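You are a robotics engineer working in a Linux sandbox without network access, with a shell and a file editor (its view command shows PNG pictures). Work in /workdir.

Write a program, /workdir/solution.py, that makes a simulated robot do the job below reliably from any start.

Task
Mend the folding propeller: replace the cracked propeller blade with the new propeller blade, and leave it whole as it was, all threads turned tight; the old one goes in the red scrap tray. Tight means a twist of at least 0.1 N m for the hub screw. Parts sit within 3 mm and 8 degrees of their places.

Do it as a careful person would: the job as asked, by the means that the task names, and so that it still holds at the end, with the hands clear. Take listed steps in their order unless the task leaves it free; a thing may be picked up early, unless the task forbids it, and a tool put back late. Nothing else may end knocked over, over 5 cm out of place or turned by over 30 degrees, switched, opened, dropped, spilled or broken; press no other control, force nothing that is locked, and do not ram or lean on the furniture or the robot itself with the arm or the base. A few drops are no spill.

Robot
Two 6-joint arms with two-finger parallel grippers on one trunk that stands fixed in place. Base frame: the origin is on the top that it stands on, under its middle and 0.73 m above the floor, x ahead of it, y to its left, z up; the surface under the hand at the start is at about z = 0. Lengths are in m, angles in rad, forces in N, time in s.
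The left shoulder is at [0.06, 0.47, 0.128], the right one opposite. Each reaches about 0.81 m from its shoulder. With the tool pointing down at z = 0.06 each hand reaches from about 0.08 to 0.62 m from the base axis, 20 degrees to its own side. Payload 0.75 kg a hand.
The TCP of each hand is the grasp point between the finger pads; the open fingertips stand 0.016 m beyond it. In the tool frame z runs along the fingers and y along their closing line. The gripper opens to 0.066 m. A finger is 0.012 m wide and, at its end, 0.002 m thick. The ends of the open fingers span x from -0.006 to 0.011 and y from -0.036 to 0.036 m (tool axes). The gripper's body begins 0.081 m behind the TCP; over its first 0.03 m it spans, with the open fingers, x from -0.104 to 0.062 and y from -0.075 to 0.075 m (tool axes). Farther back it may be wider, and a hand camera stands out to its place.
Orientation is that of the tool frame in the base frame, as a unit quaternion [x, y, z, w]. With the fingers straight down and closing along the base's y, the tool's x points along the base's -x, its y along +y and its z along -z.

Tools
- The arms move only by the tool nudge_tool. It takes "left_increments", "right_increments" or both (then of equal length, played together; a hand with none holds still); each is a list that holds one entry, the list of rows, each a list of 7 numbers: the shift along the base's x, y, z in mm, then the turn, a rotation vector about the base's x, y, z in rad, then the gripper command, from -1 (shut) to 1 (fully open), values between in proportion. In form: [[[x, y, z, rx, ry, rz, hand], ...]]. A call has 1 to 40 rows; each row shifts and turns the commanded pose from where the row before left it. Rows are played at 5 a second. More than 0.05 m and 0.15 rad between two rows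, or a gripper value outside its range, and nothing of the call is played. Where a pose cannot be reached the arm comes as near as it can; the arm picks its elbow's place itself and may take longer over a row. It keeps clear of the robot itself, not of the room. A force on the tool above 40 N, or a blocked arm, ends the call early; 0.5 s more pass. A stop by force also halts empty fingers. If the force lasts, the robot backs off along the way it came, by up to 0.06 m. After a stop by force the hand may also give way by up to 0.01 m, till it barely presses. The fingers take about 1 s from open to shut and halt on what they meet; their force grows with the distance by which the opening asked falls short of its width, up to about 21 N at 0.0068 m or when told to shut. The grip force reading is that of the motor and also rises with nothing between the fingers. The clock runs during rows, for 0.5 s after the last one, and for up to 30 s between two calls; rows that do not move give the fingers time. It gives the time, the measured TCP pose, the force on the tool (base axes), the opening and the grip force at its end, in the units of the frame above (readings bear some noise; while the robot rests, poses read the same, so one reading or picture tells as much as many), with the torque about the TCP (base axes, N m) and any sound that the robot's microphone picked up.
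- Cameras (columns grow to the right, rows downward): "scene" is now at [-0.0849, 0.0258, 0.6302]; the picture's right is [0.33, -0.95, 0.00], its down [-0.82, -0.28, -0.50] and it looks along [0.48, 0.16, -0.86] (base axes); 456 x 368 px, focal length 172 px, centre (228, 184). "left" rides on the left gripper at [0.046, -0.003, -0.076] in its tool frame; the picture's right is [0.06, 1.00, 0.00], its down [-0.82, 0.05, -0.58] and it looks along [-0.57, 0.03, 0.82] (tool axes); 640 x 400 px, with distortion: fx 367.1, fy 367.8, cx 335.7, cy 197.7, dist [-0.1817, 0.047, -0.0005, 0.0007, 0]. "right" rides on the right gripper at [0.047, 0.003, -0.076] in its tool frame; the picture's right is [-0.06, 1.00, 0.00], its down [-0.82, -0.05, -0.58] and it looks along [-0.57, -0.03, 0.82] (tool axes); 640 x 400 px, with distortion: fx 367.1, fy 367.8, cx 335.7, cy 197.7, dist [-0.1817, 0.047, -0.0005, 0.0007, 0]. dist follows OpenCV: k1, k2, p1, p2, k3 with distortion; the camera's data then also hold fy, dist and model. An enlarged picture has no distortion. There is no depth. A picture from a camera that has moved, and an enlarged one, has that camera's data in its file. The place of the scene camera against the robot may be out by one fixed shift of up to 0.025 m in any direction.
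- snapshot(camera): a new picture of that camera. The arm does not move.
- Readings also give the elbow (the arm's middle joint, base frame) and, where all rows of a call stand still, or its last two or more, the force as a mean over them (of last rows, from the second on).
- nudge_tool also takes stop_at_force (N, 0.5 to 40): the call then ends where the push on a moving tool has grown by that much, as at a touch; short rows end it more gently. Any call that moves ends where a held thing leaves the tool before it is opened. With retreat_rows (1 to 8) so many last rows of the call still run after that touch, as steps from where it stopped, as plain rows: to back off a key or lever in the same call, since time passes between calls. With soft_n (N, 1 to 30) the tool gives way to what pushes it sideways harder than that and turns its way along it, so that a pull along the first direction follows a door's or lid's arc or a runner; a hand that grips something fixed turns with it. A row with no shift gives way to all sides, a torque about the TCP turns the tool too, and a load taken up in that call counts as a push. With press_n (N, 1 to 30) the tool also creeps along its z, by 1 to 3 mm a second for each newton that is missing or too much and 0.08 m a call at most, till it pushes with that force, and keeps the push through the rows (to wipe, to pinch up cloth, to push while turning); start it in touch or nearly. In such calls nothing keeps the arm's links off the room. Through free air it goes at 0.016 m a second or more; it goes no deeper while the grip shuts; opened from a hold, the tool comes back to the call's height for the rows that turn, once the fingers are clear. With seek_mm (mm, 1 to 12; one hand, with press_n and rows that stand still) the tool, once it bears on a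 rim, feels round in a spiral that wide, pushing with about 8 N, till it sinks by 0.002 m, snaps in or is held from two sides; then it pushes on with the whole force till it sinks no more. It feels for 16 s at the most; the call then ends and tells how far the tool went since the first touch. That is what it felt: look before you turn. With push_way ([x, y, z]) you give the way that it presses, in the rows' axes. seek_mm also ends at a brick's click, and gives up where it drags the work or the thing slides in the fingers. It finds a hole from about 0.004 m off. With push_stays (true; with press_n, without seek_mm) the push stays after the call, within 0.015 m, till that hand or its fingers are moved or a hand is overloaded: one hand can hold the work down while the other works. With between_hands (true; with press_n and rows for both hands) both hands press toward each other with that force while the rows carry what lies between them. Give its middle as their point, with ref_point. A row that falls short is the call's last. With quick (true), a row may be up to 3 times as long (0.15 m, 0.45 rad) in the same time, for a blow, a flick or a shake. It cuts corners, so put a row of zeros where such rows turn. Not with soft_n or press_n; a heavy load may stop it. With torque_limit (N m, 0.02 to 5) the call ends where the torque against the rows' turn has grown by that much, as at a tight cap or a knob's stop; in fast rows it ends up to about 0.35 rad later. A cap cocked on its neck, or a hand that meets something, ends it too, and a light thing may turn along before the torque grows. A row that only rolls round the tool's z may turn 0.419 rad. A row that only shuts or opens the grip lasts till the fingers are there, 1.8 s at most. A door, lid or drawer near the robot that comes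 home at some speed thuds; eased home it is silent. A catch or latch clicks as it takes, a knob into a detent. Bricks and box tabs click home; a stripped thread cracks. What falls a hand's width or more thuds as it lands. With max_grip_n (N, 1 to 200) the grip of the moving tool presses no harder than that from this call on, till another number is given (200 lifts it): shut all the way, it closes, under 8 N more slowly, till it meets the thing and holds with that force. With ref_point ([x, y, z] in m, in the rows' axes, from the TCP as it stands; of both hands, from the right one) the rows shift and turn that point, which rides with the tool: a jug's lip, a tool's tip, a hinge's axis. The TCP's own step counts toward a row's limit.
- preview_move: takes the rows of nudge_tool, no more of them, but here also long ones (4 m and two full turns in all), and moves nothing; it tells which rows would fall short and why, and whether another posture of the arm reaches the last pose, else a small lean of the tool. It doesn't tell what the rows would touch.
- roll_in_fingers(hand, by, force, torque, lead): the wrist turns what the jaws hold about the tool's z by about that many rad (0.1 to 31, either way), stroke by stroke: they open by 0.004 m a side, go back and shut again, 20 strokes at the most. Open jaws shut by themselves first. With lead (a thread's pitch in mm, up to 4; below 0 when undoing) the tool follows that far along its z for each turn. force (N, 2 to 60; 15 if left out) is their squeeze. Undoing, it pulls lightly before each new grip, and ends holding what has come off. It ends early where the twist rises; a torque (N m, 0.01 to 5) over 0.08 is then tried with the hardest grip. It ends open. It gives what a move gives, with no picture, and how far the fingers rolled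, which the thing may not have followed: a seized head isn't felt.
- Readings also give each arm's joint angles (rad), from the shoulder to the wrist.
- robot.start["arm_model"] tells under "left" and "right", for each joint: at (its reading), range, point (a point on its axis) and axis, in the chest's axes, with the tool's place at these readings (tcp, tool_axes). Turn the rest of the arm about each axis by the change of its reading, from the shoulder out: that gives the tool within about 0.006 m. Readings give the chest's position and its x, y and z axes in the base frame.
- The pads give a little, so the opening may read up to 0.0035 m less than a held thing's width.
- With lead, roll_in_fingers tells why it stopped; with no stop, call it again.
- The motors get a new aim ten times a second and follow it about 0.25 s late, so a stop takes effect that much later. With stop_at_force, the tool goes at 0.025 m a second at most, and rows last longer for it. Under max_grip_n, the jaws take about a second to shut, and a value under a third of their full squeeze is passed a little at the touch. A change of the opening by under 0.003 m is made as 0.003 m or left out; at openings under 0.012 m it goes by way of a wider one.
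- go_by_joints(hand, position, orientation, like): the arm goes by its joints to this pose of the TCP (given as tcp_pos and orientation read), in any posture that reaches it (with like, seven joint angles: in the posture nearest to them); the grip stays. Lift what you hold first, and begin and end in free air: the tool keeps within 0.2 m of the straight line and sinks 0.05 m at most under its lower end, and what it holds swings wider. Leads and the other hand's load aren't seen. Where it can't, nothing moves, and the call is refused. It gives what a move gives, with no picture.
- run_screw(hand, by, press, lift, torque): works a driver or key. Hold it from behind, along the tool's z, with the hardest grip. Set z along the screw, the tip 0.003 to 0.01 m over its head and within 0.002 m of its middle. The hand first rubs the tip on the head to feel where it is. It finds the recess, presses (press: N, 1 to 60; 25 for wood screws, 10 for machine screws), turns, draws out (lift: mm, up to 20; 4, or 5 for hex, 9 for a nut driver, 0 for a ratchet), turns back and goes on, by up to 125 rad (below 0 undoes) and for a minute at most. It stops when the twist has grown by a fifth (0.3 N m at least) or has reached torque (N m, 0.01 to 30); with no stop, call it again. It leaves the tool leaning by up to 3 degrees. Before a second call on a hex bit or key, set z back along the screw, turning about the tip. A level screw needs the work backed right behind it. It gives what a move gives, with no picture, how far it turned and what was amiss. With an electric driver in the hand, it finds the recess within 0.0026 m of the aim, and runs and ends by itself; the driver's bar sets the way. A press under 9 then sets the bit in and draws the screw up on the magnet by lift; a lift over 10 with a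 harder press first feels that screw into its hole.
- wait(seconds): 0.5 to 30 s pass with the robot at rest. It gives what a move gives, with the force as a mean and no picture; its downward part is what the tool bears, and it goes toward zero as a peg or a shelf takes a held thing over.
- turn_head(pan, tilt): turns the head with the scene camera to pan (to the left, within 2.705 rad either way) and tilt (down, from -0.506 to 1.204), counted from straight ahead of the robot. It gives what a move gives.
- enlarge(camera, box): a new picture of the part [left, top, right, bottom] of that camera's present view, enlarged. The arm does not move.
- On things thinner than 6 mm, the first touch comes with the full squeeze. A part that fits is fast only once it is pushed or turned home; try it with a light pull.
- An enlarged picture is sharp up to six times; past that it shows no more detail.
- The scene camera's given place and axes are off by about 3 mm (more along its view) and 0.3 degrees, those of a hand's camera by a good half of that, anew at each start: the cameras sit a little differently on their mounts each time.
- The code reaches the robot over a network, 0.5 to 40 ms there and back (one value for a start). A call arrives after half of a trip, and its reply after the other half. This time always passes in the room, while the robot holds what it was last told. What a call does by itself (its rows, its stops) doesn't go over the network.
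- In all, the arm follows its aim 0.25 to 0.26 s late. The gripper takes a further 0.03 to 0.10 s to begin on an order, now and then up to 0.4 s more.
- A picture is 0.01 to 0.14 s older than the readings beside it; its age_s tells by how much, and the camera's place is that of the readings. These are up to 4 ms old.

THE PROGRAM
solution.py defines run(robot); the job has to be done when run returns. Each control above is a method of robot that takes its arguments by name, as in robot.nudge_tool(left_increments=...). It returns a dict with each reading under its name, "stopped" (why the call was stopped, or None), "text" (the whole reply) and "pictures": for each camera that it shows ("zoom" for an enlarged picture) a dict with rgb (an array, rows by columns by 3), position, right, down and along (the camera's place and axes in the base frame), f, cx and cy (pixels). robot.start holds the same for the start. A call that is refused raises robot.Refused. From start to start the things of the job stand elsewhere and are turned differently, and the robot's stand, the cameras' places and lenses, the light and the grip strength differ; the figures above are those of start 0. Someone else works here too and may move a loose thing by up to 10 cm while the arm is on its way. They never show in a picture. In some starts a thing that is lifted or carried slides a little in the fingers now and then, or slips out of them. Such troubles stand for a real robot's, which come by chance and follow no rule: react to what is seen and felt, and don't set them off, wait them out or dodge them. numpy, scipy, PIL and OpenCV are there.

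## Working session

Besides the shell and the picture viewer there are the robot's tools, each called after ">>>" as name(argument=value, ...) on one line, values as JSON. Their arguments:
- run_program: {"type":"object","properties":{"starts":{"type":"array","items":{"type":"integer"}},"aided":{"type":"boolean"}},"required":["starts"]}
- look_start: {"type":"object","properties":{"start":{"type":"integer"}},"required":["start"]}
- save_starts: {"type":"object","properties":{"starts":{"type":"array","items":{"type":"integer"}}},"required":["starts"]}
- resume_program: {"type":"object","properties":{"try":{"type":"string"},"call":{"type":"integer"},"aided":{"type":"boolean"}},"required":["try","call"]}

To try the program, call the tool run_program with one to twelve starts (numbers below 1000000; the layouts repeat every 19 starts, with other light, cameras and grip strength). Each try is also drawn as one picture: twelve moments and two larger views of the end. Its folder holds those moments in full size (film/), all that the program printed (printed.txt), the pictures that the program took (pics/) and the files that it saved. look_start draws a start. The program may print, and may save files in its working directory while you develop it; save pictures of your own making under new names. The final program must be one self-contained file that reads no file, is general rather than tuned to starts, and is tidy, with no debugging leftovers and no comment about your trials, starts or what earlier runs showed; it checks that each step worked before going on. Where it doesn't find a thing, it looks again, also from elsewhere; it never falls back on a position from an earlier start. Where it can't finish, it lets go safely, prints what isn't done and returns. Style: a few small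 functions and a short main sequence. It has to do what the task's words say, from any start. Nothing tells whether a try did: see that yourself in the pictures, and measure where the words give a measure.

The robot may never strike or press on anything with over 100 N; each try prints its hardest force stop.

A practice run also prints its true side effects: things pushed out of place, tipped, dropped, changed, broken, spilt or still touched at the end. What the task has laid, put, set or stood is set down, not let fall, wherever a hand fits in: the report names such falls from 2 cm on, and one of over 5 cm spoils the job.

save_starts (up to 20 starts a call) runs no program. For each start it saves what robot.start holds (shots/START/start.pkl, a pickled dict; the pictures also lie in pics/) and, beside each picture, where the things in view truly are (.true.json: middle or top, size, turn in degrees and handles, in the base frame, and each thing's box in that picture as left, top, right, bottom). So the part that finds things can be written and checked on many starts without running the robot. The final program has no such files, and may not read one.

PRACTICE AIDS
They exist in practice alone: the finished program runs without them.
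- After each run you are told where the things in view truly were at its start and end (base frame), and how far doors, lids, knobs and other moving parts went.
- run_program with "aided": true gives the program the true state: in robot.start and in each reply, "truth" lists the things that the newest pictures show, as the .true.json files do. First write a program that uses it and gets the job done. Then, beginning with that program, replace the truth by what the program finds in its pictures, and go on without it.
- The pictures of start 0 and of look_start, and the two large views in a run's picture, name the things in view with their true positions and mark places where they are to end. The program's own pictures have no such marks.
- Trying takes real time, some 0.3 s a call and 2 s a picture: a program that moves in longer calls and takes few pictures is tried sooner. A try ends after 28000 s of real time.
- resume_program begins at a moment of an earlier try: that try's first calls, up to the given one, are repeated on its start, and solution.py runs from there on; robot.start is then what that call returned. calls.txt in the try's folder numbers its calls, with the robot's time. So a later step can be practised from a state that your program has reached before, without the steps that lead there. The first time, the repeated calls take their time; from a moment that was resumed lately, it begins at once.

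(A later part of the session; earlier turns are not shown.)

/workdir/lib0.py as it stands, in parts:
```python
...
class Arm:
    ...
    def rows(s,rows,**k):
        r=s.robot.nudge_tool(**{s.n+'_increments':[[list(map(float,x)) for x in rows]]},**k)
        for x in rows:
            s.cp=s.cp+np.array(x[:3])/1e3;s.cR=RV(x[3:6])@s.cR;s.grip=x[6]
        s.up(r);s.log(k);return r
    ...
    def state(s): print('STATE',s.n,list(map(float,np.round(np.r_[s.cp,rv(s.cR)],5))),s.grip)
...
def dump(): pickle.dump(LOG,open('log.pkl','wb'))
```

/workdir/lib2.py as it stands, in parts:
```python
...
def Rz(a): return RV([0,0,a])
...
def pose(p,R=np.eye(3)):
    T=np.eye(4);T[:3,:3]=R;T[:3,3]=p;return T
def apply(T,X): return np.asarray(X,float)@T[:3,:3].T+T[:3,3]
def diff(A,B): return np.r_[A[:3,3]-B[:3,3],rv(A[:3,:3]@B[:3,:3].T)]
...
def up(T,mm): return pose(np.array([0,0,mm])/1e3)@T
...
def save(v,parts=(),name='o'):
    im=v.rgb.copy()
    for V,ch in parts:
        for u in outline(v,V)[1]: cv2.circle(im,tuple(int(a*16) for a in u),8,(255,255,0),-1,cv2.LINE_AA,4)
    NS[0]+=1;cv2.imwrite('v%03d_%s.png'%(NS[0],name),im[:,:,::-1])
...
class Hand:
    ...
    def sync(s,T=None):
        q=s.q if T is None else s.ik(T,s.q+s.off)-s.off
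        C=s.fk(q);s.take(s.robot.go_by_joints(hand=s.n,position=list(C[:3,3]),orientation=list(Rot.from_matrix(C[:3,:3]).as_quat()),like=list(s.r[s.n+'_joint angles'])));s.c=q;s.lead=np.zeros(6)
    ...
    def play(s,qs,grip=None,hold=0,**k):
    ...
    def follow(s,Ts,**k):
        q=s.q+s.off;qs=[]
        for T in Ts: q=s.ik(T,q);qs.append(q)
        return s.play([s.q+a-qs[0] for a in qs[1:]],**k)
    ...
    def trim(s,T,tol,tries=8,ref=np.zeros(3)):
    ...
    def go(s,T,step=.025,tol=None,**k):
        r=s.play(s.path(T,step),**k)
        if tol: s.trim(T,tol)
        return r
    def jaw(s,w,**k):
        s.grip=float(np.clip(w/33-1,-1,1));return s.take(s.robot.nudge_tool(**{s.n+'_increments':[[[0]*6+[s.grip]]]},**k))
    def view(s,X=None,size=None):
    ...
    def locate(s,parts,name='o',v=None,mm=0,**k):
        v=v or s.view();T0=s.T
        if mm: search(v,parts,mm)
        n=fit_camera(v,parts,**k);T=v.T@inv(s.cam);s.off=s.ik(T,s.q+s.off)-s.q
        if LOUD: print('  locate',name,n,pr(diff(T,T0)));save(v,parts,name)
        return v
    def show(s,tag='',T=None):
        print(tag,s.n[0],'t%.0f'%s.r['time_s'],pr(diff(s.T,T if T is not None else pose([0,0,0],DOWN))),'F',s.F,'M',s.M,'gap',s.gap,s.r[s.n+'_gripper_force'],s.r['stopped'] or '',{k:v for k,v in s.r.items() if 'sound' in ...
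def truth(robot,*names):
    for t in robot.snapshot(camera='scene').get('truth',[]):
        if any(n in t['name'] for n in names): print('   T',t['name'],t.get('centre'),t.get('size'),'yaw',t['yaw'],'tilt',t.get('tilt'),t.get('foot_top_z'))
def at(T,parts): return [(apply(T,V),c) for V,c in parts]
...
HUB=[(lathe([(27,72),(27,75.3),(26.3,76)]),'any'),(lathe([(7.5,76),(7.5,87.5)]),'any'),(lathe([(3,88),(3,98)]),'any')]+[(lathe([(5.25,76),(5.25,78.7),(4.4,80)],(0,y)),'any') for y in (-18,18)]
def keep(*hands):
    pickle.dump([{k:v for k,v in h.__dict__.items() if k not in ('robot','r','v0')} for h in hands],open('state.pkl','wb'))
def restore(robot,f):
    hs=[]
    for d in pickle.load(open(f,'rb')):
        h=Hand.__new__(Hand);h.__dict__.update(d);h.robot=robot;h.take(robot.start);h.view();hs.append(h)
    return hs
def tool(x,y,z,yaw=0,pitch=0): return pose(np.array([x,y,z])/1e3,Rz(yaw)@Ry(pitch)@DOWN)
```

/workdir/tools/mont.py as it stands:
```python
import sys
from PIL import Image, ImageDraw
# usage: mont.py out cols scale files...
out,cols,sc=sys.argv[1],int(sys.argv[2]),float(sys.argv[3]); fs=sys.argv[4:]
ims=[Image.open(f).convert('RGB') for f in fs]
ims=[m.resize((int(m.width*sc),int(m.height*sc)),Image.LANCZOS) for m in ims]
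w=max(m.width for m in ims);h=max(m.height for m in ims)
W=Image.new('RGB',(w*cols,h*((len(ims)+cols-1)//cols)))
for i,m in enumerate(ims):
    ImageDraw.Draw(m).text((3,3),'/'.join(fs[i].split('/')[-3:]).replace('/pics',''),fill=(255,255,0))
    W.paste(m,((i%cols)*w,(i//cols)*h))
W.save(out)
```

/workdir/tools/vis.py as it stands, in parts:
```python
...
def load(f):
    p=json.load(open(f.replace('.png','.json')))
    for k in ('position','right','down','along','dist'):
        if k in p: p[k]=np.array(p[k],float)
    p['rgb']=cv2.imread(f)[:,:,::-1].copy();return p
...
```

```bash
cd /workdir; for r in 021 022 023 024 025; do echo "== $r"; sed -n '/^def run/,$p' runs/${r}_start0/solution.py | cut -c1-260; cut -c1-170 runs/${r}_start0/printed.txt | head -32; done
```

```text
== 021
def run(robot):
    L,R=restore(robot,'/workdir/runs/015_start0/state.pkl')
    def yaw(): return [t['yaw'] for t in robot.snapshot(camera='scene')['truth'] if t['name']=='hub screw'][1]
    j0=R.j[5];H=pose([.305,0,0]);T=H@tool(0,-18,92.5,1.57)
    M=at(H,BASE+[(lathe([(27,72),(27,76)]),'solid')])
    R.play([R.ik(up(R.T,-4),R.q+R.off)-R.off]);R.show('low',T);R.locate(M);R.show('low',T)
    def home(a):
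        R.jaw(17);R.roll((j0+a-R.j[5],17));R.jaw(0)
    for rate in (.03,.07,.14,.14,.25,.4,.4,.4):
        home(-.55);y0=yaw()
        r=R.roll((1.0,0),rate=rate)
        print(rate,'turned %.2f'%(R.j[5]-j0+.55),R.M[2],'lag %.0f'%((R.c[5]-R.j[5])*1e3),y0,yaw(),R.gap,pr(diff(R.T,T)),r.get('heard',''))
    R.jaw(17);save(R.view(apply(H,[0,-.018,.078]),30))
low r t122 [-0.9 -1.2 -1.7  0.4  0.   0.2] F [ 0.3 -0.5  7.1] M [-0.45  0.17 -0.04] gap 0.0184 0.4  
  locate o (112, 142) [-0.  -0.   0.1 -0.   0.  -0. ]
low r t122 [-0.1  0.5 -1.2  0.4  0.2  0.3] F [ 0.3 -0.5  7.1] M [-0.45  0.17 -0.04] gap 0.0184 0.4  
0.03 turned 0.99 0.08 lag 12 -90.0 -127.0 0.0099 [  0.2   0.6  -1.4   0.9  -0.1 -25.1] 
0.07 turned 1.00 0.02 lag 10 -127.0 -138.0 0.0097 [  0.2   0.5  -1.6   0.9   0.  -25.7] 
0.14 turned 1.00 0.05 lag 7 -138.0 -143.0 0.0097 [  0.1   0.3  -1.7   0.8   0.  -25.9] 
0.14 turned 0.99 0.03 lag 8 -143.0 -146.0 0.0097 [ -0.2   0.7  -1.6   0.8   0.  -25.6] 
0.25 turned 1.00 0.04 lag 10 -146.0 -149.0 0.0097 [  0.5   0.8  -1.7   0.8   0.2 -25.7] 
0.4 turned 0.99 0.0 lag 12 -149.0 -152.0 0.0099 [ -0.    0.2  -1.6   0.8   0.2 -25.5] 
0.4 turned 0.99 0.08 lag 15 -152.0 -154.0 0.0099 [  0.2   0.3  -1.6   0.9   0.3 -25.5] 
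0.4 turned 0.99 0.11 lag 16 -154.0 -156.0 0.0099 [  0.1   0.4  -1.7   0.8   0.2 -25.6] 
== 022
def run(robot):
    L,R=restore(robot,'/workdir/runs/015_start0/state.pkl')
    def yaw(): return [t['yaw'] for t in robot.snapshot(camera='scene')['truth'] if t['name']=='hub screw'][1]
    j0=R.j[5];H=pose([.305,0,0]);T=H@tool(0,-18,92.5,1.57)
    R.play([R.ik(up(R.T,-4),R.q+R.off)-R.off])
    def home(a):
        R.jaw(17);R.roll((j0+a-.06-R.j[5],17),(.06,17));R.jaw(0)
    for rate,lim in ((.03,.06),(.03,.08),(.03,.1),(.03,.12),(.03,.14),(.03,.16),(.07,.1),(.07,.12),(.07,.14),(.07,.16),(.07,.18),(.14,.12),(.14,.15),(.14,.18),(.14,.21),(.3,.15),(.3,.2),(.3,.25)):
        home(-.5);y0=yaw();c=R.c.copy();j=R.j[5]
        r=R.roll((.9,0),rate=rate,torque_limit=lim)
        if r['stopped']: R.c=np.r_[c[:5],R.q[5]]
        print(rate,lim,'turned %.2f'%(R.j[5]-j),y0,yaw(),R.gap,pr(diff(R.T,T))[:16],r.get('heard',''),(r['stopped'] or '')[30:45])
    R.jaw(17);save(R.view(apply(H,[0,-.018,.078]),30))
0.03 0.06 turned 0.89 -90.0 -125.0 0.0099 [  0.3   1.1  -1  
0.03 0.08 turned 0.89 -125.0 -146.0 0.0097 [  0.1   0.6  -1  
0.03 0.1 turned 0.89 -146.0 -161.0 0.0099 [  0.3   0.7  -1  
0.03 0.12 turned 0.89 -161.0 -172.0 0.0097 [  0.3   0.4  -1  
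0.03 0.14 turned 0.89 -172.0 178.0 0.0097 [ -0.    0.8  -1  
0.03 0.16 turned 0.89 178.0 172.0 0.0097 [ -0.    0.2  -1  
0.07 0.1 turned 0.90 172.0 168.0 0.0099 [  0.2   0.5  -1  
0.07 0.12 turned 0.89 168.0 164.0 0.0097 [  0.    0.6  -1  
0.07 0.14 turned 0.89 164.0 160.0 0.0099 [ -0.3  -0.2  -1  
0.07 0.16 turned 0.89 160.0 156.0 0.0099 [ -0.2  -0.2  -1  
0.07 0.18 turned 0.89 156.0 152.0 0.0097 [ -0.1   0.3  -1  
0.14 0.12 turned 0.89 152.0 151.0 0.0097 [ -0.2  -0.1  -1  
0.14 0.15 turned 0.90 151.0 151.0 0.0094 [  0.2   1.3  -0  
0.14 0.18 turned 0.89 151.0 151.0 0.0097 [ -0.3  -0.3  -1  
0.14 0.21 turned 0.90 151.0 151.0 0.0094 [ -0.2   0.4  -0  
0.3 0.15 turned 0.90 151.0 151.0 0.0094 [  0.6   1.9  -0  
0.3 0.2 turned 0.89 151.0 151.0 0.0094 [  0.2   1.1  -0  
0.3 0.25 turned 0.89 151.0 151.0 0.0094 [ -0.2   0.4  -0  
== 023
def run(robot):
    L,R=restore(robot,'/workdir/runs/015_start0/state.pkl')
    def yaw(): return [t['yaw'] for t in robot.snapshot(camera='scene')['truth'] if t['name']=='hub screw'][1]
    j0=R.j[5];H=pose([.305,0,0]);T=H@tool(0,-18,92.5,1.57)
    R.play([R.ik(up(R.T,-8),R.q+R.off)-R.off])
    def home(a,w=17):
        R.jaw(w);R.roll((j0+a-.06-R.j[5],w),(.06,w));R.jaw(0)
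    def test(rate,lim,ang=.9,a0=-.5,w=17):
        home(a0,w);y0=yaw();c=R.c.copy();j=R.j[5]
        r=R.roll((ang,0),rate=rate,torque_limit=lim)
        lag=(R.c[5]-R.j[5])*1e3
        if r['stopped']: R.c=np.r_[c[:5],R.q[5]]
        print(rate,lim,'turned %.2f'%(R.j[5]-j),y0,yaw(),R.gap,pr(diff(R.T,T))[:17],'lag %.0f'%lag,R.M[2],r.get('heard',''),(r['stopped'] or '')[30:45])
    for lim in (.3,.3,.3,.09,.08,.07,.06,.05,.04,.03): test(.05,lim)
    for lim in (.08,.06,.04): test(.05,lim,-.9,.4)
0.05 0.3 turned 0.88 -90.0 -125.0 0.0099 [  0.8   1.3  -1. lag 18 0.09  
0.05 0.3 turned 0.88 -125.0 -137.0 0.0097 [  0.5   1.6  -1. lag 15 0.09  
0.05 0.3 turned 0.87 -137.0 -147.0 0.0097 [  0.7   1.6  -1. lag 19 0.1  
0.05 0.09 turned 0.32 -147.0 -151.0 0.0097 [-0.4  0.9 -1.6   lag 1 -0.08   the torque gre
0.05 0.08 turned 0.89 -150.0 -156.0 0.0099 [ -0.1   0.5  -1. lag 20 0.13  
0.05 0.07 turned 0.90 -156.0 -156.0 0.0094 [  0.    0.3  -0. lag 14 0.08  
0.05 0.06 turned 0.61 -156.0 -156.0 0.0094 [-0.1  0.6 -0.6   lag -0 0.01  : the torque gr
0.05 0.05 turned 0.90 -156.0 -156.0 0.0094 [  0.2   0.4  -0. lag 11 0.04  
0.05 0.04 turned 0.62 -156.0 -156.0 0.0094 [ 0.   0.9 -0.4   lag 0 -0.03  : the torque gr
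0.05 0.03 turned 0.08 -156.0 -156.0 0.0097 [-0.7  1.1 -0.3   lag -1 -0.06   the torque gre
0.05 0.08 turned -0.46 -156.0 -156.0 0.0092 [-0.4  0.3 -1.    lag -0 0.0  : the torque gr
0.05 0.06 turned -0.89 -156.0 -156.0 0.0097 [-0.4  0.2 -0.6   lag -17 -0.06  
0.05 0.04 turned -0.07 -156.0 -156.0 0.0099 [ -0.1   0.2  -1. lag -0 0.1   the torque gre
== 024
def run(robot):
    L,R=restore(robot,'/workdir/runs/015_start0/state.pkl')
    def yaw(): return [t['yaw'] for t in robot.snapshot(camera='scene')['truth'] if t['name']=='hub screw'][1]
    j0=R.j[5];H=pose([.305,0,0]);M=at(H,BASE+[(lathe([(27,72),(27,76)]),'solid')])
    for dx in (-3,0,2,4,6):
        T=H@tool(0,-18+dx,92.5,1.57);R.jaw(18)
        R.go(up(T,6),tol=1);R.locate(M);R.go(up(T,3),tol=1)
        R.play([R.ik(up(T,-5),R.q+R.off)-R.off]);R.jaw(0);R.show('x%d'%dx,T);R.locate(M);save(R.view(apply(H,[0,-.018,.078]),22))
        for a in (.3,-.6,.3):
            y0=yaw();R.roll((a,0),rate=.05);print('    ',a,y0,yaw(),R.gap,'lag %.0f'%((R.c[5]-R.j[5])*1e3),R.M[2],pr(diff(R.T,T))[:18])
x-3 r t136 [ 0.2  0.2 -1.5  0.1 -0.  -0. ] F [ -6.9 -14.    0.4] M [ 0.39 -0.07  0.05] gap 0.0097 20.8  
     0.3 -90.0 -104.0 0.0097 lag 6 0.08 [ -1.2   0.2  -1.2
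     -0.6 -104.0 -73.0 0.0094 lag -5 -0.04 [ 0.7 -0.4 -1.2 -0
     0.3 -73.0 -89.0 0.0094 lag 12 0.12 [ 0.  -0.5 -1.6 -0
x0 r t159 [-0.1  1.4 -1.5  0.2  0.   0.2] F [ -8.2 -17.3  -0.2] M [ 0.35 -0.09  0.03] gap 0.0099 21.5  
     0.3 -89.0 -105.0 0.0099 lag 11 0.09 [ -0.    1.5  -1.3
     -0.6 -105.0 -76.0 0.0099 lag -4 -0.04 [-0.8  1.8 -1.3  0
     0.3 -76.0 -92.0 0.0099 lag 6 0.01 [-0.4  1.7 -1.6  0
x2 r t182 [-0.2  1.1 -1.5  0.5 -0.2  0.4] F [ -8.3 -17.4   0. ] M [ 0.37 -0.07  0.  ] gap 0.0099 20.7  
     0.3 -92.0 -108.0 0.0099 lag 9 0.05 [  0.5   0.3  -1.2
     -0.6 -108.0 -85.0 0.0099 lag -22 -0.11 [-1.4  1.1 -1.5  0
     0.3 -85.0 -100.0 0.0099 lag 6 -0.01 [-0.5  1.4 -1.3  0
x4 r t205 [-0.3  0.7  1.6  0.8 -0.5 -0.4] F [ -6.3 -12.3  -0.3] M [ 0.01 -0.14 -0.02] gap 0.0094 21.1  
     0.3 -100.0 -100.0 0.0094 lag 0 0.0 [  0.9  -0.5   1.8
     -0.6 -100.0 -100.0 0.0092 lag -21 -0.15 [-1.8  0.3  1.5  0
     0.3 -100.0 -100.0 0.0094 lag 5 0.05 [-0.4  0.8  1.4  0
x6 r t223 [-0.6 -0.9 -1.2  0.4 -0.4  0. ] F [1.8 5.1 4.9] M [-0.32  0.26 -0.02] gap 0.0099 21.3  
     0.3 -100.0 -101.0 0.0099 lag 24 0.23 [  0.5  -2.6  -0.9
     -0.6 -101.0 -77.0 0.0099 lag -33 -0.27 [-1.4 -2.4 -1.   0
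     0.3 -77.0 -91.0 0.0099 lag 5 0.01 [-0.7 -2.1 -1.2  0
== 025
def run(robot):
    L,R=restore(robot,'/workdir/runs/015_start0/state.pkl')
    R.go(up(R.T,70));R.jaw(66)
    D=pose([.115,-.178,0],Rz(np.radians(106)))
    vs=[]
    for x,y,z,yaw,pit in ((0,-60,170,1.57,0),(-50,-40,110,1.57,0),(60,-40,110,1.57,0)):
        T=D@tool(x,y,z,yaw-3.14159,pit)@pose([0,0,0]);T=D@tool(x,-y,z,-1.57,0)
        R.go(T);v=R.view();save(v);vs.append(v)
        if z<150:
            for xx in ((-85,-45,-10) if x<0 else (30,80)):
                z=R.view(apply(D,[xx/1e3,0,.012]),28);save(z);vs.append(z)
    pickle.dump([(v.T,v.f,v.c,v.dist) for v in vs],open('vs.pkl','wb'))
    truth(robot,'driver')
   T cross screwdriver [0.115, -0.178, 0.015] [0.204, 0.034, 0.031] yaw 106.0 tilt 0 [0.0, 0.031]
```

```bash
cd /workdir; ls runs/025_start0/*.png; python3 tools/mont.py /tmp/m.png 2 1 runs/025_start0/v001_o.png runs/025_start0/v002_o.png runs/030_start0/v001_o.png runs/030_start0/v004_o.png; cat runs/030_start0/printed.txt | cut -c1-200
```

```text
runs/025_start0/film.png
runs/025_start0/v001_o.png
runs/025_start0/v002_o.png
runs/025_start0/v003_o.png
runs/025_start0/v004_o.png
runs/025_start0/v005_o.png
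runs/025_start0/v006_o.png
runs/025_start0/v007_o.png
runs/025_start0/v008_o.png
down r t146 [-0.4  0.2 10.6  0.1  0.1 -0.1] F [ 1.1 -0.4  8.5] M [-0.13 -0.09  0.03] gap 0.0306 21.3  
   T cross screwdriver [0.155, -0.193, 0.102] [0.204, 0.034, 0.031] yaw 73.0 tilt 90 [0.0, 0.205]
p1.3 r t149 [-3.8  0.6 10.   0.1  1.2 -1.3] F [-2.6 -4.6  9.3] M [-0.13  0.6   0.24] gap 0.0306 21.0  
   T cross screwdriver [0.153, -0.193, 0.102] [0.204, 0.034, 0.031] yaw 54.0 tilt 89 [-0.001, 0.205]
p1.0 r t152 [-7.   1.4  9.2  0.9  1.  -2.3] F [-0.2 -2.3 10.9] M [-0.22  0.62  0.24] gap 0.0306 20.6  
   T cross screwdriver [0.153, -0.193, 0.102] [0.204, 0.034, 0.031] yaw 42.0 tilt 89 [-0.001, 0.205]
p0.8 r t154 [-9.4  1.6  8.5  2.   1.  -2.8] F [ 1.1 -0.3  9.6] M [-0.14  0.59  0.22] gap 0.0304 20.5  
   T cross screwdriver [0.152, -0.193, 0.102] [0.204, 0.034, 0.031] yaw 39.0 tilt 89 [-0.001, 0.205]
p0.5 r t157 [-9.8  1.2  6.6  2.6  0.8 -3.4] F [ 6.   4.  12.2] M [-0.4   0.58  0.19] gap 0.0301 20.8  
   T cross screwdriver [0.153, -0.194, 0.102] [0.204, 0.034, 0.031] yaw 50.0 tilt 89 [-0.001, 0.205]
p0.3 r t159 [-11.1  -1.5   4.9   3.4   0.9  -3.4] F [3.7 7.6 9.6] M [-0.04  0.39  0.13] gap 0.0301 21.0  
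   T cross screwdriver [0.153, -0.196, 0.102] [0.204, 0.034, 0.031] yaw 61.0 tilt 89 [-0.001, 0.205]
p0.0 r t162 [-10.4  -3.8   2.9   3.7   1.2  -4.1] F [2.4 7.3 9.7] M [-0.16  0.37 -0.01] gap 0.0299 20.9  
   T cross screwdriver [0.154, -0.197, 0.102] [0.204, 0.034, 0.031] yaw 75.0 tilt 90 [-0.001, 0.205]
   T cross screwdriver [0.154, -0.203, 0.134] [0.204, 0.034, 0.031] yaw 74.0 tilt 90 [0.032, 0.237]
```

View /tmp/m.png

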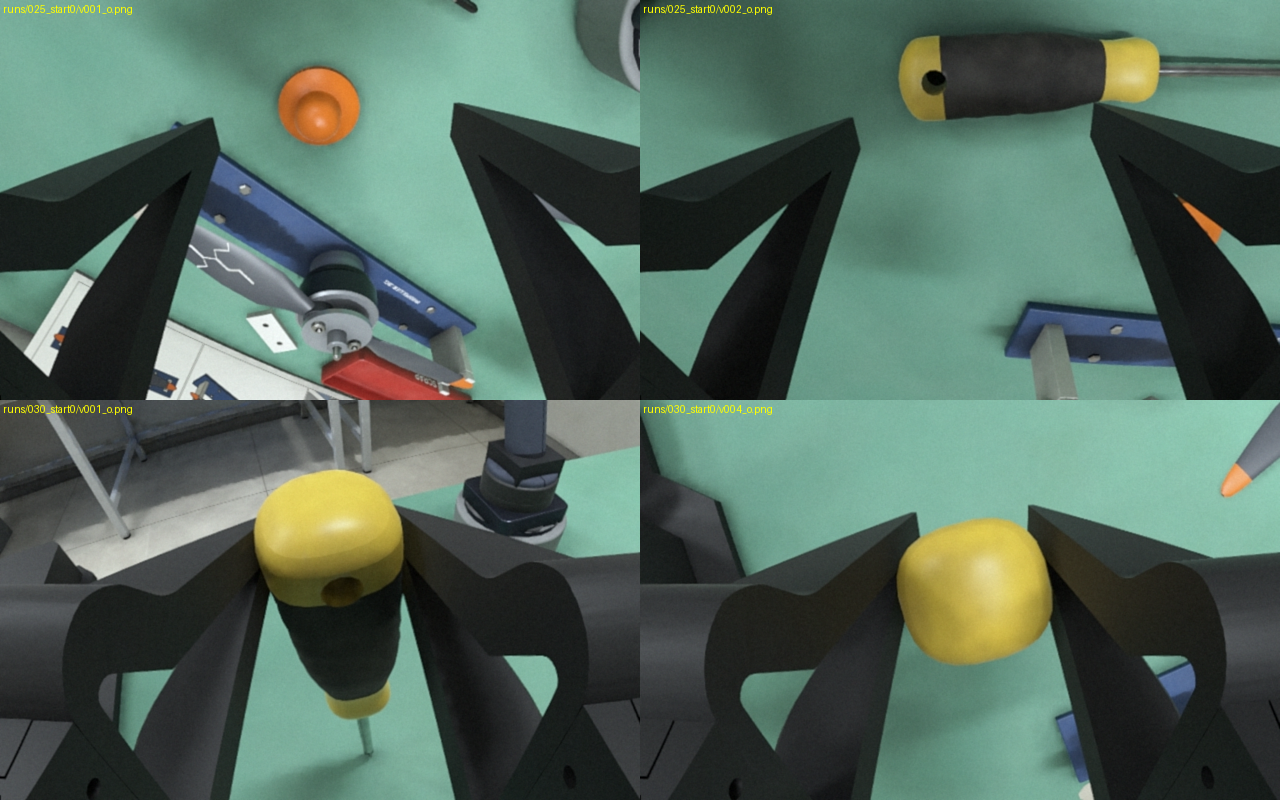

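```bash
cd /workdir; for r in 026 029; do sed -n '/^def run/,$p' runs/${r}_start0/solution.py | cut -c1-260; cut -c1-190 runs/${r}_start0/printed.txt | head -22; done
```

```text
def run(robot):
    L,R=restore(robot,'/workdir/runs/015_start0/state.pkl')
    R.go(up(R.T,70));R.jaw(66)
    D=pose([.115,-.178,0],Rz(np.radians(106)))
    T=D@tool(-72,0,20,0)
    R.go(up(T,130));R.go(up(T,40),tol=2);save(R.view());R.go(T,step=.008);R.show('at',T)
    keep(L,R)
    R.jaw(0,max_grip_n=3);R.jaw(0);R.show('shut',T);save(R.view())
    for i in range(5):
        R.go(up(T,40*(i+1)),step=.008);R.show('up',T);truth(robot,'driver');save(R.view())
    for i in range(3):
        robot.wait(seconds=5);truth(robot,'driver')
    save(R.view())
at r t130 [-0.2 -3.1 -0.7 -0.1 -0.3 -0.6] F [0.9 2.2 6. ] M [-0.33  0.18 -0.06] gap 0.066 0.2  
shut r t136 [-2.7 -3.9 -2.  -0.3  0.1 -0.1] F [-2.9 -0.8 11.6] M [-0.42  0.39  0.11] gap 0.0564 2.1  
up r t138 [ 2.1 -1.8 41.7  0.2 -0.5 -0.1] F [-0.6  0.6 -9.6] M [ 0.32 -0.04  0.02] gap 0.0373 0.0  
   T cross screwdriver [0.115, -0.178, 0.015] [0.204, 0.034, 0.031] yaw 106.0 tilt 0 [0.0, 0.031]
up r t139 [-1.5 -2.8 78.7  0.  -0.1  0. ] F [ 1.1 -0.2 -8. ] M [ 0.32 -0.05  0.  ] gap 0.0131 0.1  
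   T cross screwdriver [0.115, -0.178, 0.015] [0.204, 0.034, 0.031] yaw 106.0 tilt 0 [0.0, 0.031]
up r t141 [ -0.3  -2.7 119.2   0.1  -0.1  -0.2] F [-0.5  1.5 -7.6] M [ 0.32 -0.12  0.04] gap 0.0 2.3  
   T cross screwdriver [0.115, -0.178, 0.015] [0.204, 0.034, 0.031] yaw 106.0 tilt 0 [0.0, 0.031]
up r t143 [ -0.2  -2.1 159.9   0.2  -0.1   0.2] F [ 1.4  0.4 -8.1] M [ 0.35 -0.06  0.06] gap 0.0 2.0  
   T cross screwdriver [0.115, -0.178, 0.015] [0.204, 0.034, 0.031] yaw 106.0 tilt 0 [0.0, 0.031]
up r t145 [ -0.7  -1.  200.    0.2  -0.1  -0. ] F [-0.2 -1.5 -6.7] M [0.36 0.02 0.04] gap 0.0 1.5  
   T cross screwdriver [0.115, -0.178, 0.015] [0.204, 0.034, 0.031] yaw 106.0 tilt 0 [0.0, 0.031]
   T cross screwdriver [0.115, -0.178, 0.015] [0.204, 0.034, 0.031] yaw 106.0 tilt 0 [0.0, 0.031]
   T cross screwdriver [0.115, -0.178, 0.015] [0.204, 0.034, 0.031] yaw 106.0 tilt 0 [0.0, 0.031]
   T cross screwdriver [0.115, -0.178, 0.015] [0.204, 0.034, 0.031] yaw 106.0 tilt 0 [0.0, 0.031]
def run(robot):
    L,R=restore(robot,'/workdir/runs/026_start0/state.pkl')
    D=pose([.115,-.178,0],Rz(np.radians(106)))
    T=D@tool(-72,-2,20,0)
    R.go(T,tol=2);R.jaw(44);R.jaw(0);R.show('shut',T)
    R.go(up(T,240));truth(robot,'driver')
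    def P(p,z): return tool(150,-190,z,-.26,p)@pose([0,0,-.008])
    R.go(P(1.57,230),tol=3);R.go(P(1.57,185),tol=2,step=.01);R.show('over',P(1.57,174));truth(robot,'driver');save(R.view())
    keep(L,R)
    R.jaw(0,max_grip_n=12)
    R.follow([P(1.57,z) for z in np.linspace(185,160,6)]);R.show('down',P(1.57,174));truth(robot,'driver')
    ps=np.linspace(1.57,0,7)
    for a,b in zip(ps,ps[1:]):
        R.follow([P(p,160) for p in np.linspace(a,b,7)]);R.show('p%.1f'%b,P(b,174));truth(robot,'driver');save(R.view())
    R.jaw(0,max_grip_n=200);R.go(up(R.T,30));truth(robot,'driver');save(R.view())
shut r t134 [-0.   0.   0.1  0.4  0.1 -0. ] F [-2.1 -6.   0.6] M [ 0.02 -0.11  0.13] gap 0.0306 21.4  
   T cross screwdriver [0.116, -0.177, 0.251] [0.204, 0.034, 0.031] yaw 109.0 tilt 1 [0.234, 0.268]
over r t145 [-0.7 -0.  11.1  0.1 -0.2  0.1] F [2.1 2.2 3.3] M [0.1  0.35 0.14] gap 0.0306 21.2  
   T cross screwdriver [0.154, -0.193, 0.102] [0.204, 0.034, 0.031] yaw 70.0 tilt 90 [0.0, 0.205]
STOP stopped in row 5 (right hand): the force on the tool passed its limit at 40 N (the readings are from after the
down r t148 [ 3.2  2.5  9.   2.8  1.  -1.4] F [ 0.4 -1.   1.1] M [-0.12 -0.14 -0.04] gap 0.0308 12.9 stopped in row 5 (right hand): the force on the tool passed its limit at 40 N (the readin
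   T cross screwdriver [0.156, -0.192, 0.102] [0.204, 0.034, 0.031] yaw 147.0 tilt 91 [0.0, 0.204]
p1.3 r t150 [-0.6  2.4 11.5  3.3  0.9 -0.6] F [ 0.9 -1.1 -7.1] M [0.12 0.36 0.16] gap 0.0306 13.1  
   T cross screwdriver [0.173, -0.196, 0.107] [0.204, 0.034, 0.031] yaw -11.0 tilt 76 [0.004, 0.21]
p1.0 r t151 [-3.3  2.9 11.6  2.9  1.3 -0.2] F [ 2.   0.  -6.8] M [0.   0.36 0.19] gap 0.0306 13.3  
   T cross screwdriver [0.189, -0.201, 0.115] [0.204, 0.034, 0.031] yaw -13.0 tilt 61 [0.018, 0.212]
p0.8 r t153 [-6.8  2.  11.1  2.6  1.5 -0.1] F [ 2.6  0.7 -5.8] M [-0.07  0.35  0.22] gap 0.0306 13.0  
   T cross screwdriver [0.202, -0.207, 0.127] [0.204, 0.034, 0.031] yaw -14.0 tilt 46 [0.043, 0.212]
p0.5 r t155 [-9.   0.9 10.7  2.5  2.  -0.4] F [ 3.7  3.8 -3.8] M [-0.14  0.34  0.18] gap 0.0306 12.7  
   T cross screwdriver [0.212, -0.212, 0.143] [0.204, 0.034, 0.031] yaw -15.0 tilt 32 [0.076, 0.21]
p0.3 r t157 [-11.5  -0.8   7.2   1.6   2.4  -0.4] F [ 6.2 10.2  3.2] M [-0.2   0.34  0.07] gap 0.0306 13.3  
   T cross screwdriver [0.218, -0.216, 0.159] [0.204, 0.034, 0.031] yaw -15.0 tilt 17 [0.114, 0.204]
p0.0 r t159 [-12.   -3.9   5.5   1.2   2.7  -1.1] F [ 3.5 11.   3.4] M [-0.33  0.27 -0.01] gap 0.0306 12.9  
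   T cross screwdriver [0.22, -0.221, 0.178] [0.204, 0.034, 0.031] yaw -16.0 tilt 3 [0.158, 0.198]
   T cross screwdriver [0.22, -0.222, 0.204] [0.204, 0.034, 0.031] yaw -16.0 tilt 2 [0.185, 0.224]
```

```bash
cd /workdir; cat > e.py <<'E'
def run(robot):
    L,R=restore(robot,'/workdir/runs/026_start0/state.pkl')
    D=pose([.115,-.178,0],Rz(np.radians(106)))
    T=D@tool(-26,-2,22,0)
    R.go(up(T,8));R.go(T,tol=2);R.jaw(44);R.jaw(0);R.show('shut',T)
    R.go(up(T,200));truth(robot,'driver')
    def P(p,z): return tool(150,-190,z,-.26,p)@pose([0,0,-.008])
    R.go(P(1.57,170),tol=3);R.go(P(1.57,142),step=.01);R.show('over',P(1.57,128));truth(robot,'driver');save(R.view())
    k=dict(press_n=4,push_way=[0,0,-1])
    R.play([R.q]*5,**k);R.show('down',P(1.57,128));truth(robot,'driver')
    R.follow([P(p,128) for p in np.linspace(1.57,0,41)],**k);R.show('piv',P(0,128));truth(robot,'driver');save(R.view())
    R.go(up(R.T,60));truth(robot,'driver');save(R.view())
    R.sync(tool(170,-170,260,0));R.show('s')
    aim=np.array([0,0,.136])
    H=pose([.305,0,0]);M=at(H,HUB)
    T=H@tool(0,-18,105+136,1.)
    R.go(up(T,5));R.go(T);R.show('over',T);save(R.view());v=R.locate(M,v=R.view(apply(R.T,aim),60),mm=20,reaches=(6,4,3,2),sig=(.004,.002));save(v,M);R.show('over',T)
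    save(R.view(apply(R.T,aim),30));truth(robot,'driver')
    keep(L,R)
E
cat lib2.py e.py > solution.py
```

```text
(no output)
```

>>> resume_program(try="runs/026_start0", call=187, aided=true)

```text
start 0: the program crashed; ended at 144 s after 18 calls; force stops 1, the hardest at 48 N; side effects: pr driver is still touched; pr spinner is still touched; picture: runs/037_start0/film.png
truly, at the start (base frame, m): propeller blade middle [0.305, 0.096, 0.067], turned 90.0 degrees; propeller blade middle [0.125, 0.093, 0.005], turned -66.0 degrees; hub plate middle [0.305, 0.0, 0.08], turned -90.0 degrees; spinner cap middle [0.305, 0.0, 0.094], turned -90.0 degrees; cracked propeller blade middle [0.305, -0.096, 0.067], turned -90.0 degrees; scrap top [0.42, 0.22, 0.004], turned -90.0 degrees; red scrap tray middle [0.42, 0.22, 0.011], turned -90.0 degrees; screw block middle [0.43, 0.017, 0.004], turned -120.0 degrees; propeller leaflet middle [0.589, 0.02, 0.133], turned -89.0 degrees; cross screwdriver middle [0.115, -0.178, 0.015], turned 106.0 degrees; gimbal yoke middle [0.57, -0.33, 0.033], turned -92.0 degrees; camera lens middle [0.41, 0.455, 0.015], turned -90.0 degrees; lens cap middle [0.225, 0.455, 0.006], turned -90.0 degrees
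truly, at the end (base frame, m): propeller blade middle [0.305, 0.096, 0.067], turned 90.0 degrees; propeller blade middle [0.125, 0.093, 0.005], turned -66.0 degrees; hub plate middle [0.305, 0.0, 0.08], turned -90.0 degrees; hub screw middle [0.305, 0.018, 0.073], turned -90.0 degrees; hub screw middle [0.305, -0.018, 0.073], turned -90.0 degrees; spinner cap middle [0.244, -0.107, 0.018], turned -61.0 degrees; cracked propeller blade middle [0.305, -0.096, 0.067], turned -90.0 degrees; scrap top [0.42, 0.22, 0.004], turned -90.0 degrees; cross screwdriver middle [0.216, -0.218, 0.037], turned 87.0 degrees; lens cap middle [0.225, 0.455, 0.006], turned -90.0 degrees; red scrap tray middle [0.42, 0.22, 0.011], turned -90.0 degrees; camera lens middle [0.41, 0.455, 0.015], turned -90.0 degrees; large silver thumb nut middle [0.225, 0.53, 0.007], turned -90.0 degrees; gimbal yoke middle [0.57, -0.33, 0.033], turned -92.0 degrees; screw block middle [0.43, 0.017, 0.004], turned -120.0 degrees; survey camera middle [0.41, 0.565, 0.022], turned -90.0 degrees
shut r t140 [  3.  -22.3   2.9  -0.4   0.1  -0.2] F [-1.4 -6.3  0.4] M [ 0.31 -0.15  0.07] gap 0.0324 21.0  
   T cross screwdriver [0.114, -0.179, 0.015] [0.204, 0.034, 0.031] yaw 107.0 tilt 1 [-0.001, 0.031]
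STOP stopped in row 16 (right hand): the force on the tool passed its limit at 48 N (the readings are from after th
Traceback (most recent call last):
  File "solution.py", line 206, in run
    R.go(P(1.57,170),tol=3);R.go(P(1.57,142),step=.01);R.show('over',P(1.57,128));truth(robot,'driver');save(R.view())
    ~~~~^^^^^^^^^^^^^^^^^^^
  File "solution.py", line 161, in go
    if tol: s.trim(T,tol)
            ~~~~~~^^^^^^^
  File "solution.py", line 158, in trim
    s.play([s.q+best[1]],hold=s.hold)
    ~~~~~~^^^^^^^^^^^^^^^^^^^^^^^^^^^
  File "solution.py", line 129, in play
    r=s.send(cs,[s.grip if grip is None else grip]*len(cs),**k)
  File "solution.py", line 119, in send
    r=s.take(s.robot.nudge_tool(**{s.n+'_increments':[rows[i:i+40]]},**k))
             ~~~~~~~~~~~~~~~~~~^^^^^^^^^^^^^^^^^^^^^^^^^^^^^^^^^^^^^^^^^^
Refused: row 1 steps farther than a row can; nothing moved
```

View /workdir/runs/037_start0/film.png

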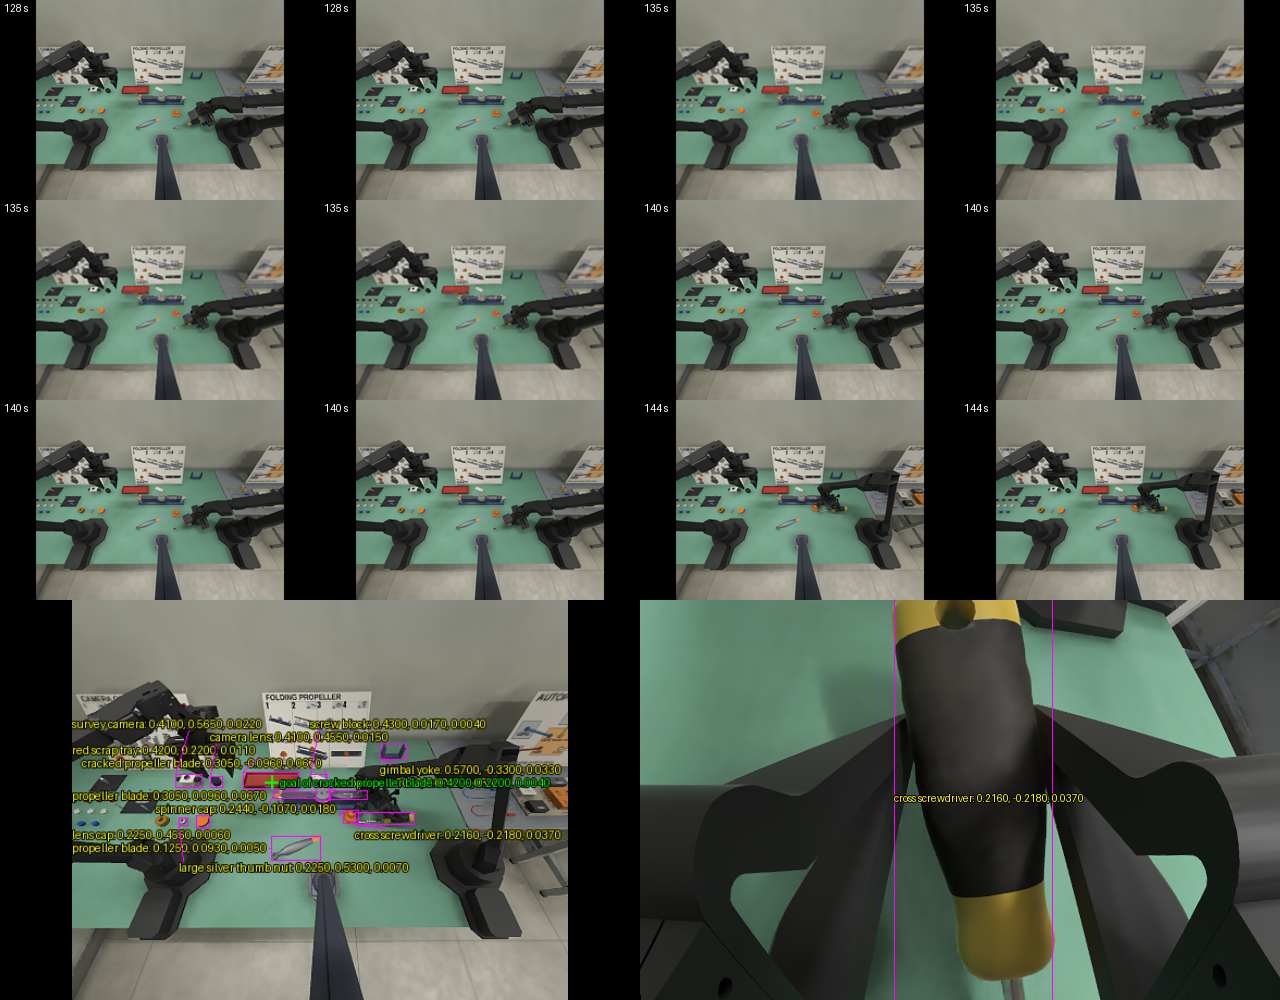

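```bash
cd /workdir
python3 - <<'E'
import json,glob
out=[]
for i in range(19):
    f=glob.glob(f'shots/{i}/pics/*scene.true.json')[0];d=json.load(open(f))
    d=d if isinstance(d,list) else d.get('things',d)
    g={}
    for t in d:
        c=t.get('centre') or t.get('middle') or t.get('top')
        if t['name']=='cross screwdriver': g['drv']=(*c[:2],t['yaw'])
        if t['name']=='propeller blade' and c[2]<.02: g['new']=(*c[:2],t['yaw'])
        if t['name']=='hub plate': g['hub']=tuple(c[:2])
        if t['name']=='red scrap tray': g['tray']=(*c[:2],t['yaw'])
        if t['name']=='screw block': g['blk']=(*c[:2],t['yaw'])
    out.append(g);print(i,g)
import pickle;pickle.dump(out,open('layouts.pkl','wb'))
E
cat > e.py <<'E'
def run(robot):
    R=Hand(robot,'right',robot.start['arm_model']);lay=pickle.load(open('/workdir/layouts.pkl','rb'));seen=set()
    def ok(*Ts):
        A=R.read;rows=[]
        for T in Ts: d=diff(T,A);A=T;rows.append([*map(float,d[:3]*1e3),*map(float,d[3:]),1.])
        r=robot.preview_move(right_increments=[rows]);t=r['text']
        import re;k=re.sub(r'[-\d.]+','#',t)
        if k not in seen: seen.add(k);print(list(r),t)
        return 'every row is in reach' in t.lower()
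    for i,g in enumerate(lay):
        if 'drv' not in g: continue
        x,y,a=g['drv'];D=pose([x,y,0],Rz(np.radians(a)));s=''
        for flip in (0,1):
            for p in (0,.3,.6):
                T=D@tool(-26,0,12,np.pi*flip,-p*(1-2*flip)*-1)@pose([0,0,-.008]);
                if (T[:3,2]@D[:3,0])<-.01: T=D@tool(-26,0,12,np.pi*flip,-p*(1-2*flip))@pose([0,0,-.008])
                s+='Y' if ok(up(T,150),T) else '-'
            s+=' '
        print(i,g['drv'],s)
E
cat lib2.py e.py > solution.py
```

```text
0 {'new': (0.125, 0.093, -66.0), 'hub': (0.305, 0.0), 'tray': (0.42, 0.22, -90.0), 'blk': (0.43, 0.017, -120.0), 'drv': (0.115, -0.178, 106.0)}
1 {'new': (0.194, 0.057, -133.0), 'hub': (0.355, -0.05), 'tray': (0.47, 0.17, -90.0), 'drv': (0.173, -0.236, 78.0), 'blk': (0.423, -0.137, -96.0)}
2 {'new': (0.185, 0.082, 171.0), 'hub': (0.355, -0.05), 'tray': (0.47, 0.17, -90.0), 'drv': (0.377, -0.308, 45.0), 'blk': (0.455, -0.158, -113.0)}
3 {'new': (0.19, 0.233, -125.0), 'hub': (0.255, -0.05), 'tray': (0.347, 0.028, -89.0), 'blk': (0.347, -0.211, -62.0), 'drv': (0.115, -0.156, 61.0)}
4 {'new': (0.162, -0.085, -46.0), 'hub': (0.355, -0.15), 'tray': (0.47, 0.07, -90.0), 'drv': (0.269, -0.349, 114.0), 'blk': (0.462, -0.307, -124.0)}
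5 {'new': (0.061, 0.144, 33.0), 'hub': (0.305, -0.05), 'blk': (0.402, -0.201, -113.0), 'tray': (0.42, 0.17, -90.0), 'drv': (0.134, -0.133, 118.0)}
6 {'new': (0.142, 0.074, -128.0), 'hub': (0.305, -0.05), 'tray': (0.42, 0.17, -90.0), 'blk': (0.386, -0.032, -77.0), 'drv': (0.156, -0.258, 78.0)}
7 {'new': (0.173, 0.041, -155.0), 'hub': (0.355, -0.05), 'blk': (0.459, -0.202, -72.0), 'drv': (0.175, -0.215, 52.0), 'tray': (0.47, 0.17, -90.0)}
8 {'new': (0.191, 0.049, -26.0), 'hub': (0.355, -0.05), 'tray': (0.47, 0.17, -90.0), 'blk': (0.462, -0.112, -117.0), 'drv': (0.165, -0.235, 67.0)}
9 {'new': (0.164, 0.031, -69.0), 'tray': (0.37, 0.17, -90.0), 'blk': (0.382, -0.201, -83.0), 'drv': (0.037, -0.174, 102.0)}
10 {'new': (0.228, 0.184, 71.0), 'hub': (0.305, -0.1), 'tray': (0.42, 0.12, -90.0), 'blk': (0.4, -0.156, -108.0), 'drv': (0.143, -0.237, 109.0)}
11 {'new': (0.185, 0.105, 28.0), 'hub': (0.355, -0.05), 'drv': (0.24, -0.141, 92.0), 'tray': (0.47, 0.17, -90.0), 'blk': (0.461, -0.139, -57.0)}
12 {'new': (0.156, 0.084, -91.0), 'hub': (0.305, -0.05), 'tray': (0.42, 0.17, -90.0), 'blk': (0.429, -0.169, -122.0), 'drv': (0.127, -0.152, 92.0)}
13 {'new': (0.309, 0.201, -4.0), 'hub': (0.355, -0.1), 'drv': (0.23, -0.281, 114.0), 'blk': (0.485, -0.187, -80.0), 'tray': (0.47, 0.12, -90.0)}
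14 {'new': (0.179, 0.053, 30.0), 'hub': (0.355, -0.1), 'tray': (0.47, 0.12, -90.0), 'drv': (0.126, -0.173, 122.0), 'blk': (0.507, -0.134, -90.0)}
15 {'new': (0.129, 0.074, -79.0), 'hub': (0.305, -0.1), 'tray': (0.42, 0.12, -90.0), 'blk': (0.419, -0.137, -107.0), 'drv': (0.123, -0.203, 111.0)}
16 {'new': (0.175, 0.003, -171.0), 'hub': (0.355, -0.05), 'blk': (0.433, -0.214, -109.0), 'drv': (0.229, -0.258, 85.0), 'tray': (0.424, 0.05, -90.0)}
17 {'new': (0.061, 0.107, 178.0), 'hub': (0.305, -0.1), 'tray': (0.42, 0.12, -90.0), 'blk': (0.408, -0.122, -104.0), 'drv': (0.142, -0.205, 65.0)}
18 {'new': (0.186, 0.161, 144.0), 'hub': (0.305, -0.1), 'tray': (0.42, 0.12, -90.0), 'blk': (0.406, -0.13, -117.0), 'drv': (0.11, -0.225, 91.0)}
```

>>> run_program(starts=[0])

```text
start 0: the program ran to its end; ended at 2 s after 114 calls; force stops 0; side effects: none; picture: runs/038_start0/film.png
truly, at the start (base frame, m): propeller blade middle [0.305, 0.096, 0.067], turned 90.0 degrees; propeller blade middle [0.125, 0.093, 0.005], turned -66.0 degrees; hub plate middle [0.305, 0.0, 0.08], turned -90.0 degrees; spinner cap middle [0.305, 0.0, 0.094], turned -90.0 degrees; cracked propeller blade middle [0.305, -0.096, 0.067], turned -90.0 degrees; scrap top [0.42, 0.22, 0.004], turned -90.0 degrees; red scrap tray middle [0.42, 0.22, 0.011], turned -90.0 degrees; screw block middle [0.43, 0.017, 0.004], turned -120.0 degrees; propeller leaflet middle [0.589, 0.02, 0.133], turned -89.0 degrees; cross screwdriver middle [0.115, -0.178, 0.015], turned 106.0 degrees; gimbal yoke middle [0.57, -0.33, 0.033], turned -92.0 degrees; camera lens middle [0.41, 0.455, 0.015], turned -90.0 degrees; lens cap middle [0.225, 0.455, 0.006], turned -90.0 degrees
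truly, at the end (base frame, m): propeller blade middle [0.305, 0.096, 0.067], turned 90.0 degrees; propeller blade middle [0.125, 0.093, 0.005], turned -66.0 degrees; hub plate middle [0.305, 0.0, 0.08], turned -90.0 degrees; spinner cap middle [0.305, 0.0, 0.094], turned -90.0 degrees; cracked propeller blade middle [0.305, -0.096, 0.067], turned -90.0 degrees; scrap top [0.42, 0.22, 0.004], turned -90.0 degrees; red scrap tray middle [0.42, 0.22, 0.011], turned -90.0 degrees; screw block middle [0.43, 0.017, 0.004], turned -120.0 degrees; propeller leaflet middle [0.589, 0.02, 0.133], turned -89.0 degrees; cross screwdriver middle [0.115, -0.178, 0.015], turned 106.0 degrees; gimbal yoke middle [0.57, -0.33, 0.033], turned -92.0 degrees; camera lens middle [0.41, 0.455, 0.015], turned -90.0 degrees; lens cap middle [0.225, 0.455, 0.006], turned -90.0 degrees
['stopped', 'text', 'every row is in reach', 'pictures'] every row is in reach
['stopped', 'text', 'right hand would fall short', 'pictures'] right hand would fall short: row 1, 2 (row 1: the arm would meet the robot's body; short by 0.007 m and 0.035 rad; no clear posture reaches the last pose from here; it does with the tool turned by [-0.07, 0.244, 0.0] rad about the base axes)
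0 (0.115, -0.178, 106.0) YYY -YY 
['stopped', 'text', 'right hand would fall short', 'pictures'] right hand would fall short: row 2 (row 2: the arm would meet the robot's body; short by 0.035 m and 0.0 rad; no clear posture reaches the last pose from here; it does with the tool turned by [0.087, 0.419, 0.297] rad about the base axes)
1 (0.173, -0.236, 78.0) YYY YY- 
2 (0.377, -0.308, 45.0) YYY YYY 
['stopped', 'text', 'right hand would fall short', 'pictures'] right hand would fall short: row 1, 2 (row 1: joint 6 at its end (1 is at the shoulder); short by 0.042 m and 0.332 rad; no clear posture reaches the last pose from here; it does with the tool turned by [0.122, 0.227, 0.0] rad about the base axes)
3 (0.115, -0.156, 61.0) --- --- 
4 (0.269, -0.349, 114.0) YYY YYY 
5 (0.134, -0.133, 118.0) YYY YYY 
6 (0.156, -0.258, 78.0) YY- YY- 
['stopped', 'text', 'right hand would fall short', 'pictures'] right hand would fall short: row 1, 2 (row 1: joint 6 at its end (1 is at the shoulder); short by 0.03 m and 0.297 rad; another posture of the arm reaches the last pose)
7 (0.175, -0.215, 52.0) YY- --- 
8 (0.165, -0.235, 67.0) YYY --- 
9 (0.037, -0.174, 102.0) --- --- 
10 (0.143, -0.237, 109.0) YYY YYY 
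11 (0.24, -0.141, 92.0) YYY YYY 
12 (0.127, -0.152, 92.0) YYY -YY 
13 (0.23, -0.281, 114.0) YYY YYY 
14 (0.126, -0.173, 122.0) YYY YYY 
15 (0.123, -0.203, 111.0) YYY YYY 
16 (0.229, -0.258, 85.0) YYY YYY 
17 (0.142, -0.205, 65.0) YY- --- 
18 (0.11, -0.225, 91.0) YYY -Y-
```

```bash
cd /workdir; cat > e.py <<'E'
def run(robot):
    L,R=restore(robot,'/workdir/runs/026_start0/state.pkl')
    D=pose([.115,-.178,0],Rz(np.radians(106)))
    T=D@tool(-26,-2,14,0,-.5)@pose([0,0,-.008])
    R.go(up(R.T,25));R.go(up(T,25));R.go(T,step=.01);R.show('at',T);R.trim(T,2,tries=3);R.jaw(44);R.jaw(0);R.show('shut',T);save(R.view())
    R.go(up(T,200));truth(robot,'driver')
    def P(p,z): return tool(150,-190,z,-.26,p)@pose([0,0,-.008])
    R.go(P(1.07,170));R.go(P(1.07,142),step=.01);R.show('over',P(1.07,128));truth(robot,'driver');save(R.view())
    k=dict(press_n=4,push_way=[0,0,-1])
    R.play([R.q]*5,**k);R.show('down',P(1.07,128));truth(robot,'driver')
    R.follow([P(p,128) for p in np.linspace(1.07,0,31)],**k);R.show('piv',P(0,128));truth(robot,'driver');save(R.view())
    R.go(up(R.T,60));truth(robot,'driver');save(R.view())
    R.sync(tool(170,-170,260,0));R.show('s')
    aim=np.array([0,0,.136])
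    H=pose([.305,0,0]);M=at(H,HUB)
    T=H@tool(0,-18,100+136,1.)
    R.go(up(T,5));R.go(T);R.show('over',T);save(R.view());v=R.locate(M,v=R.view(apply(R.T,aim),60),mm=20,reaches=(6,4,3,2),sig=(.004,.002));save(v,M);R.show('over',T)
    save(R.view(apply(R.T,aim),30));truth(robot,'driver')
    keep(L,R)
E
cat lib2.py e.py > solution.py
```

```text
(no output)
```

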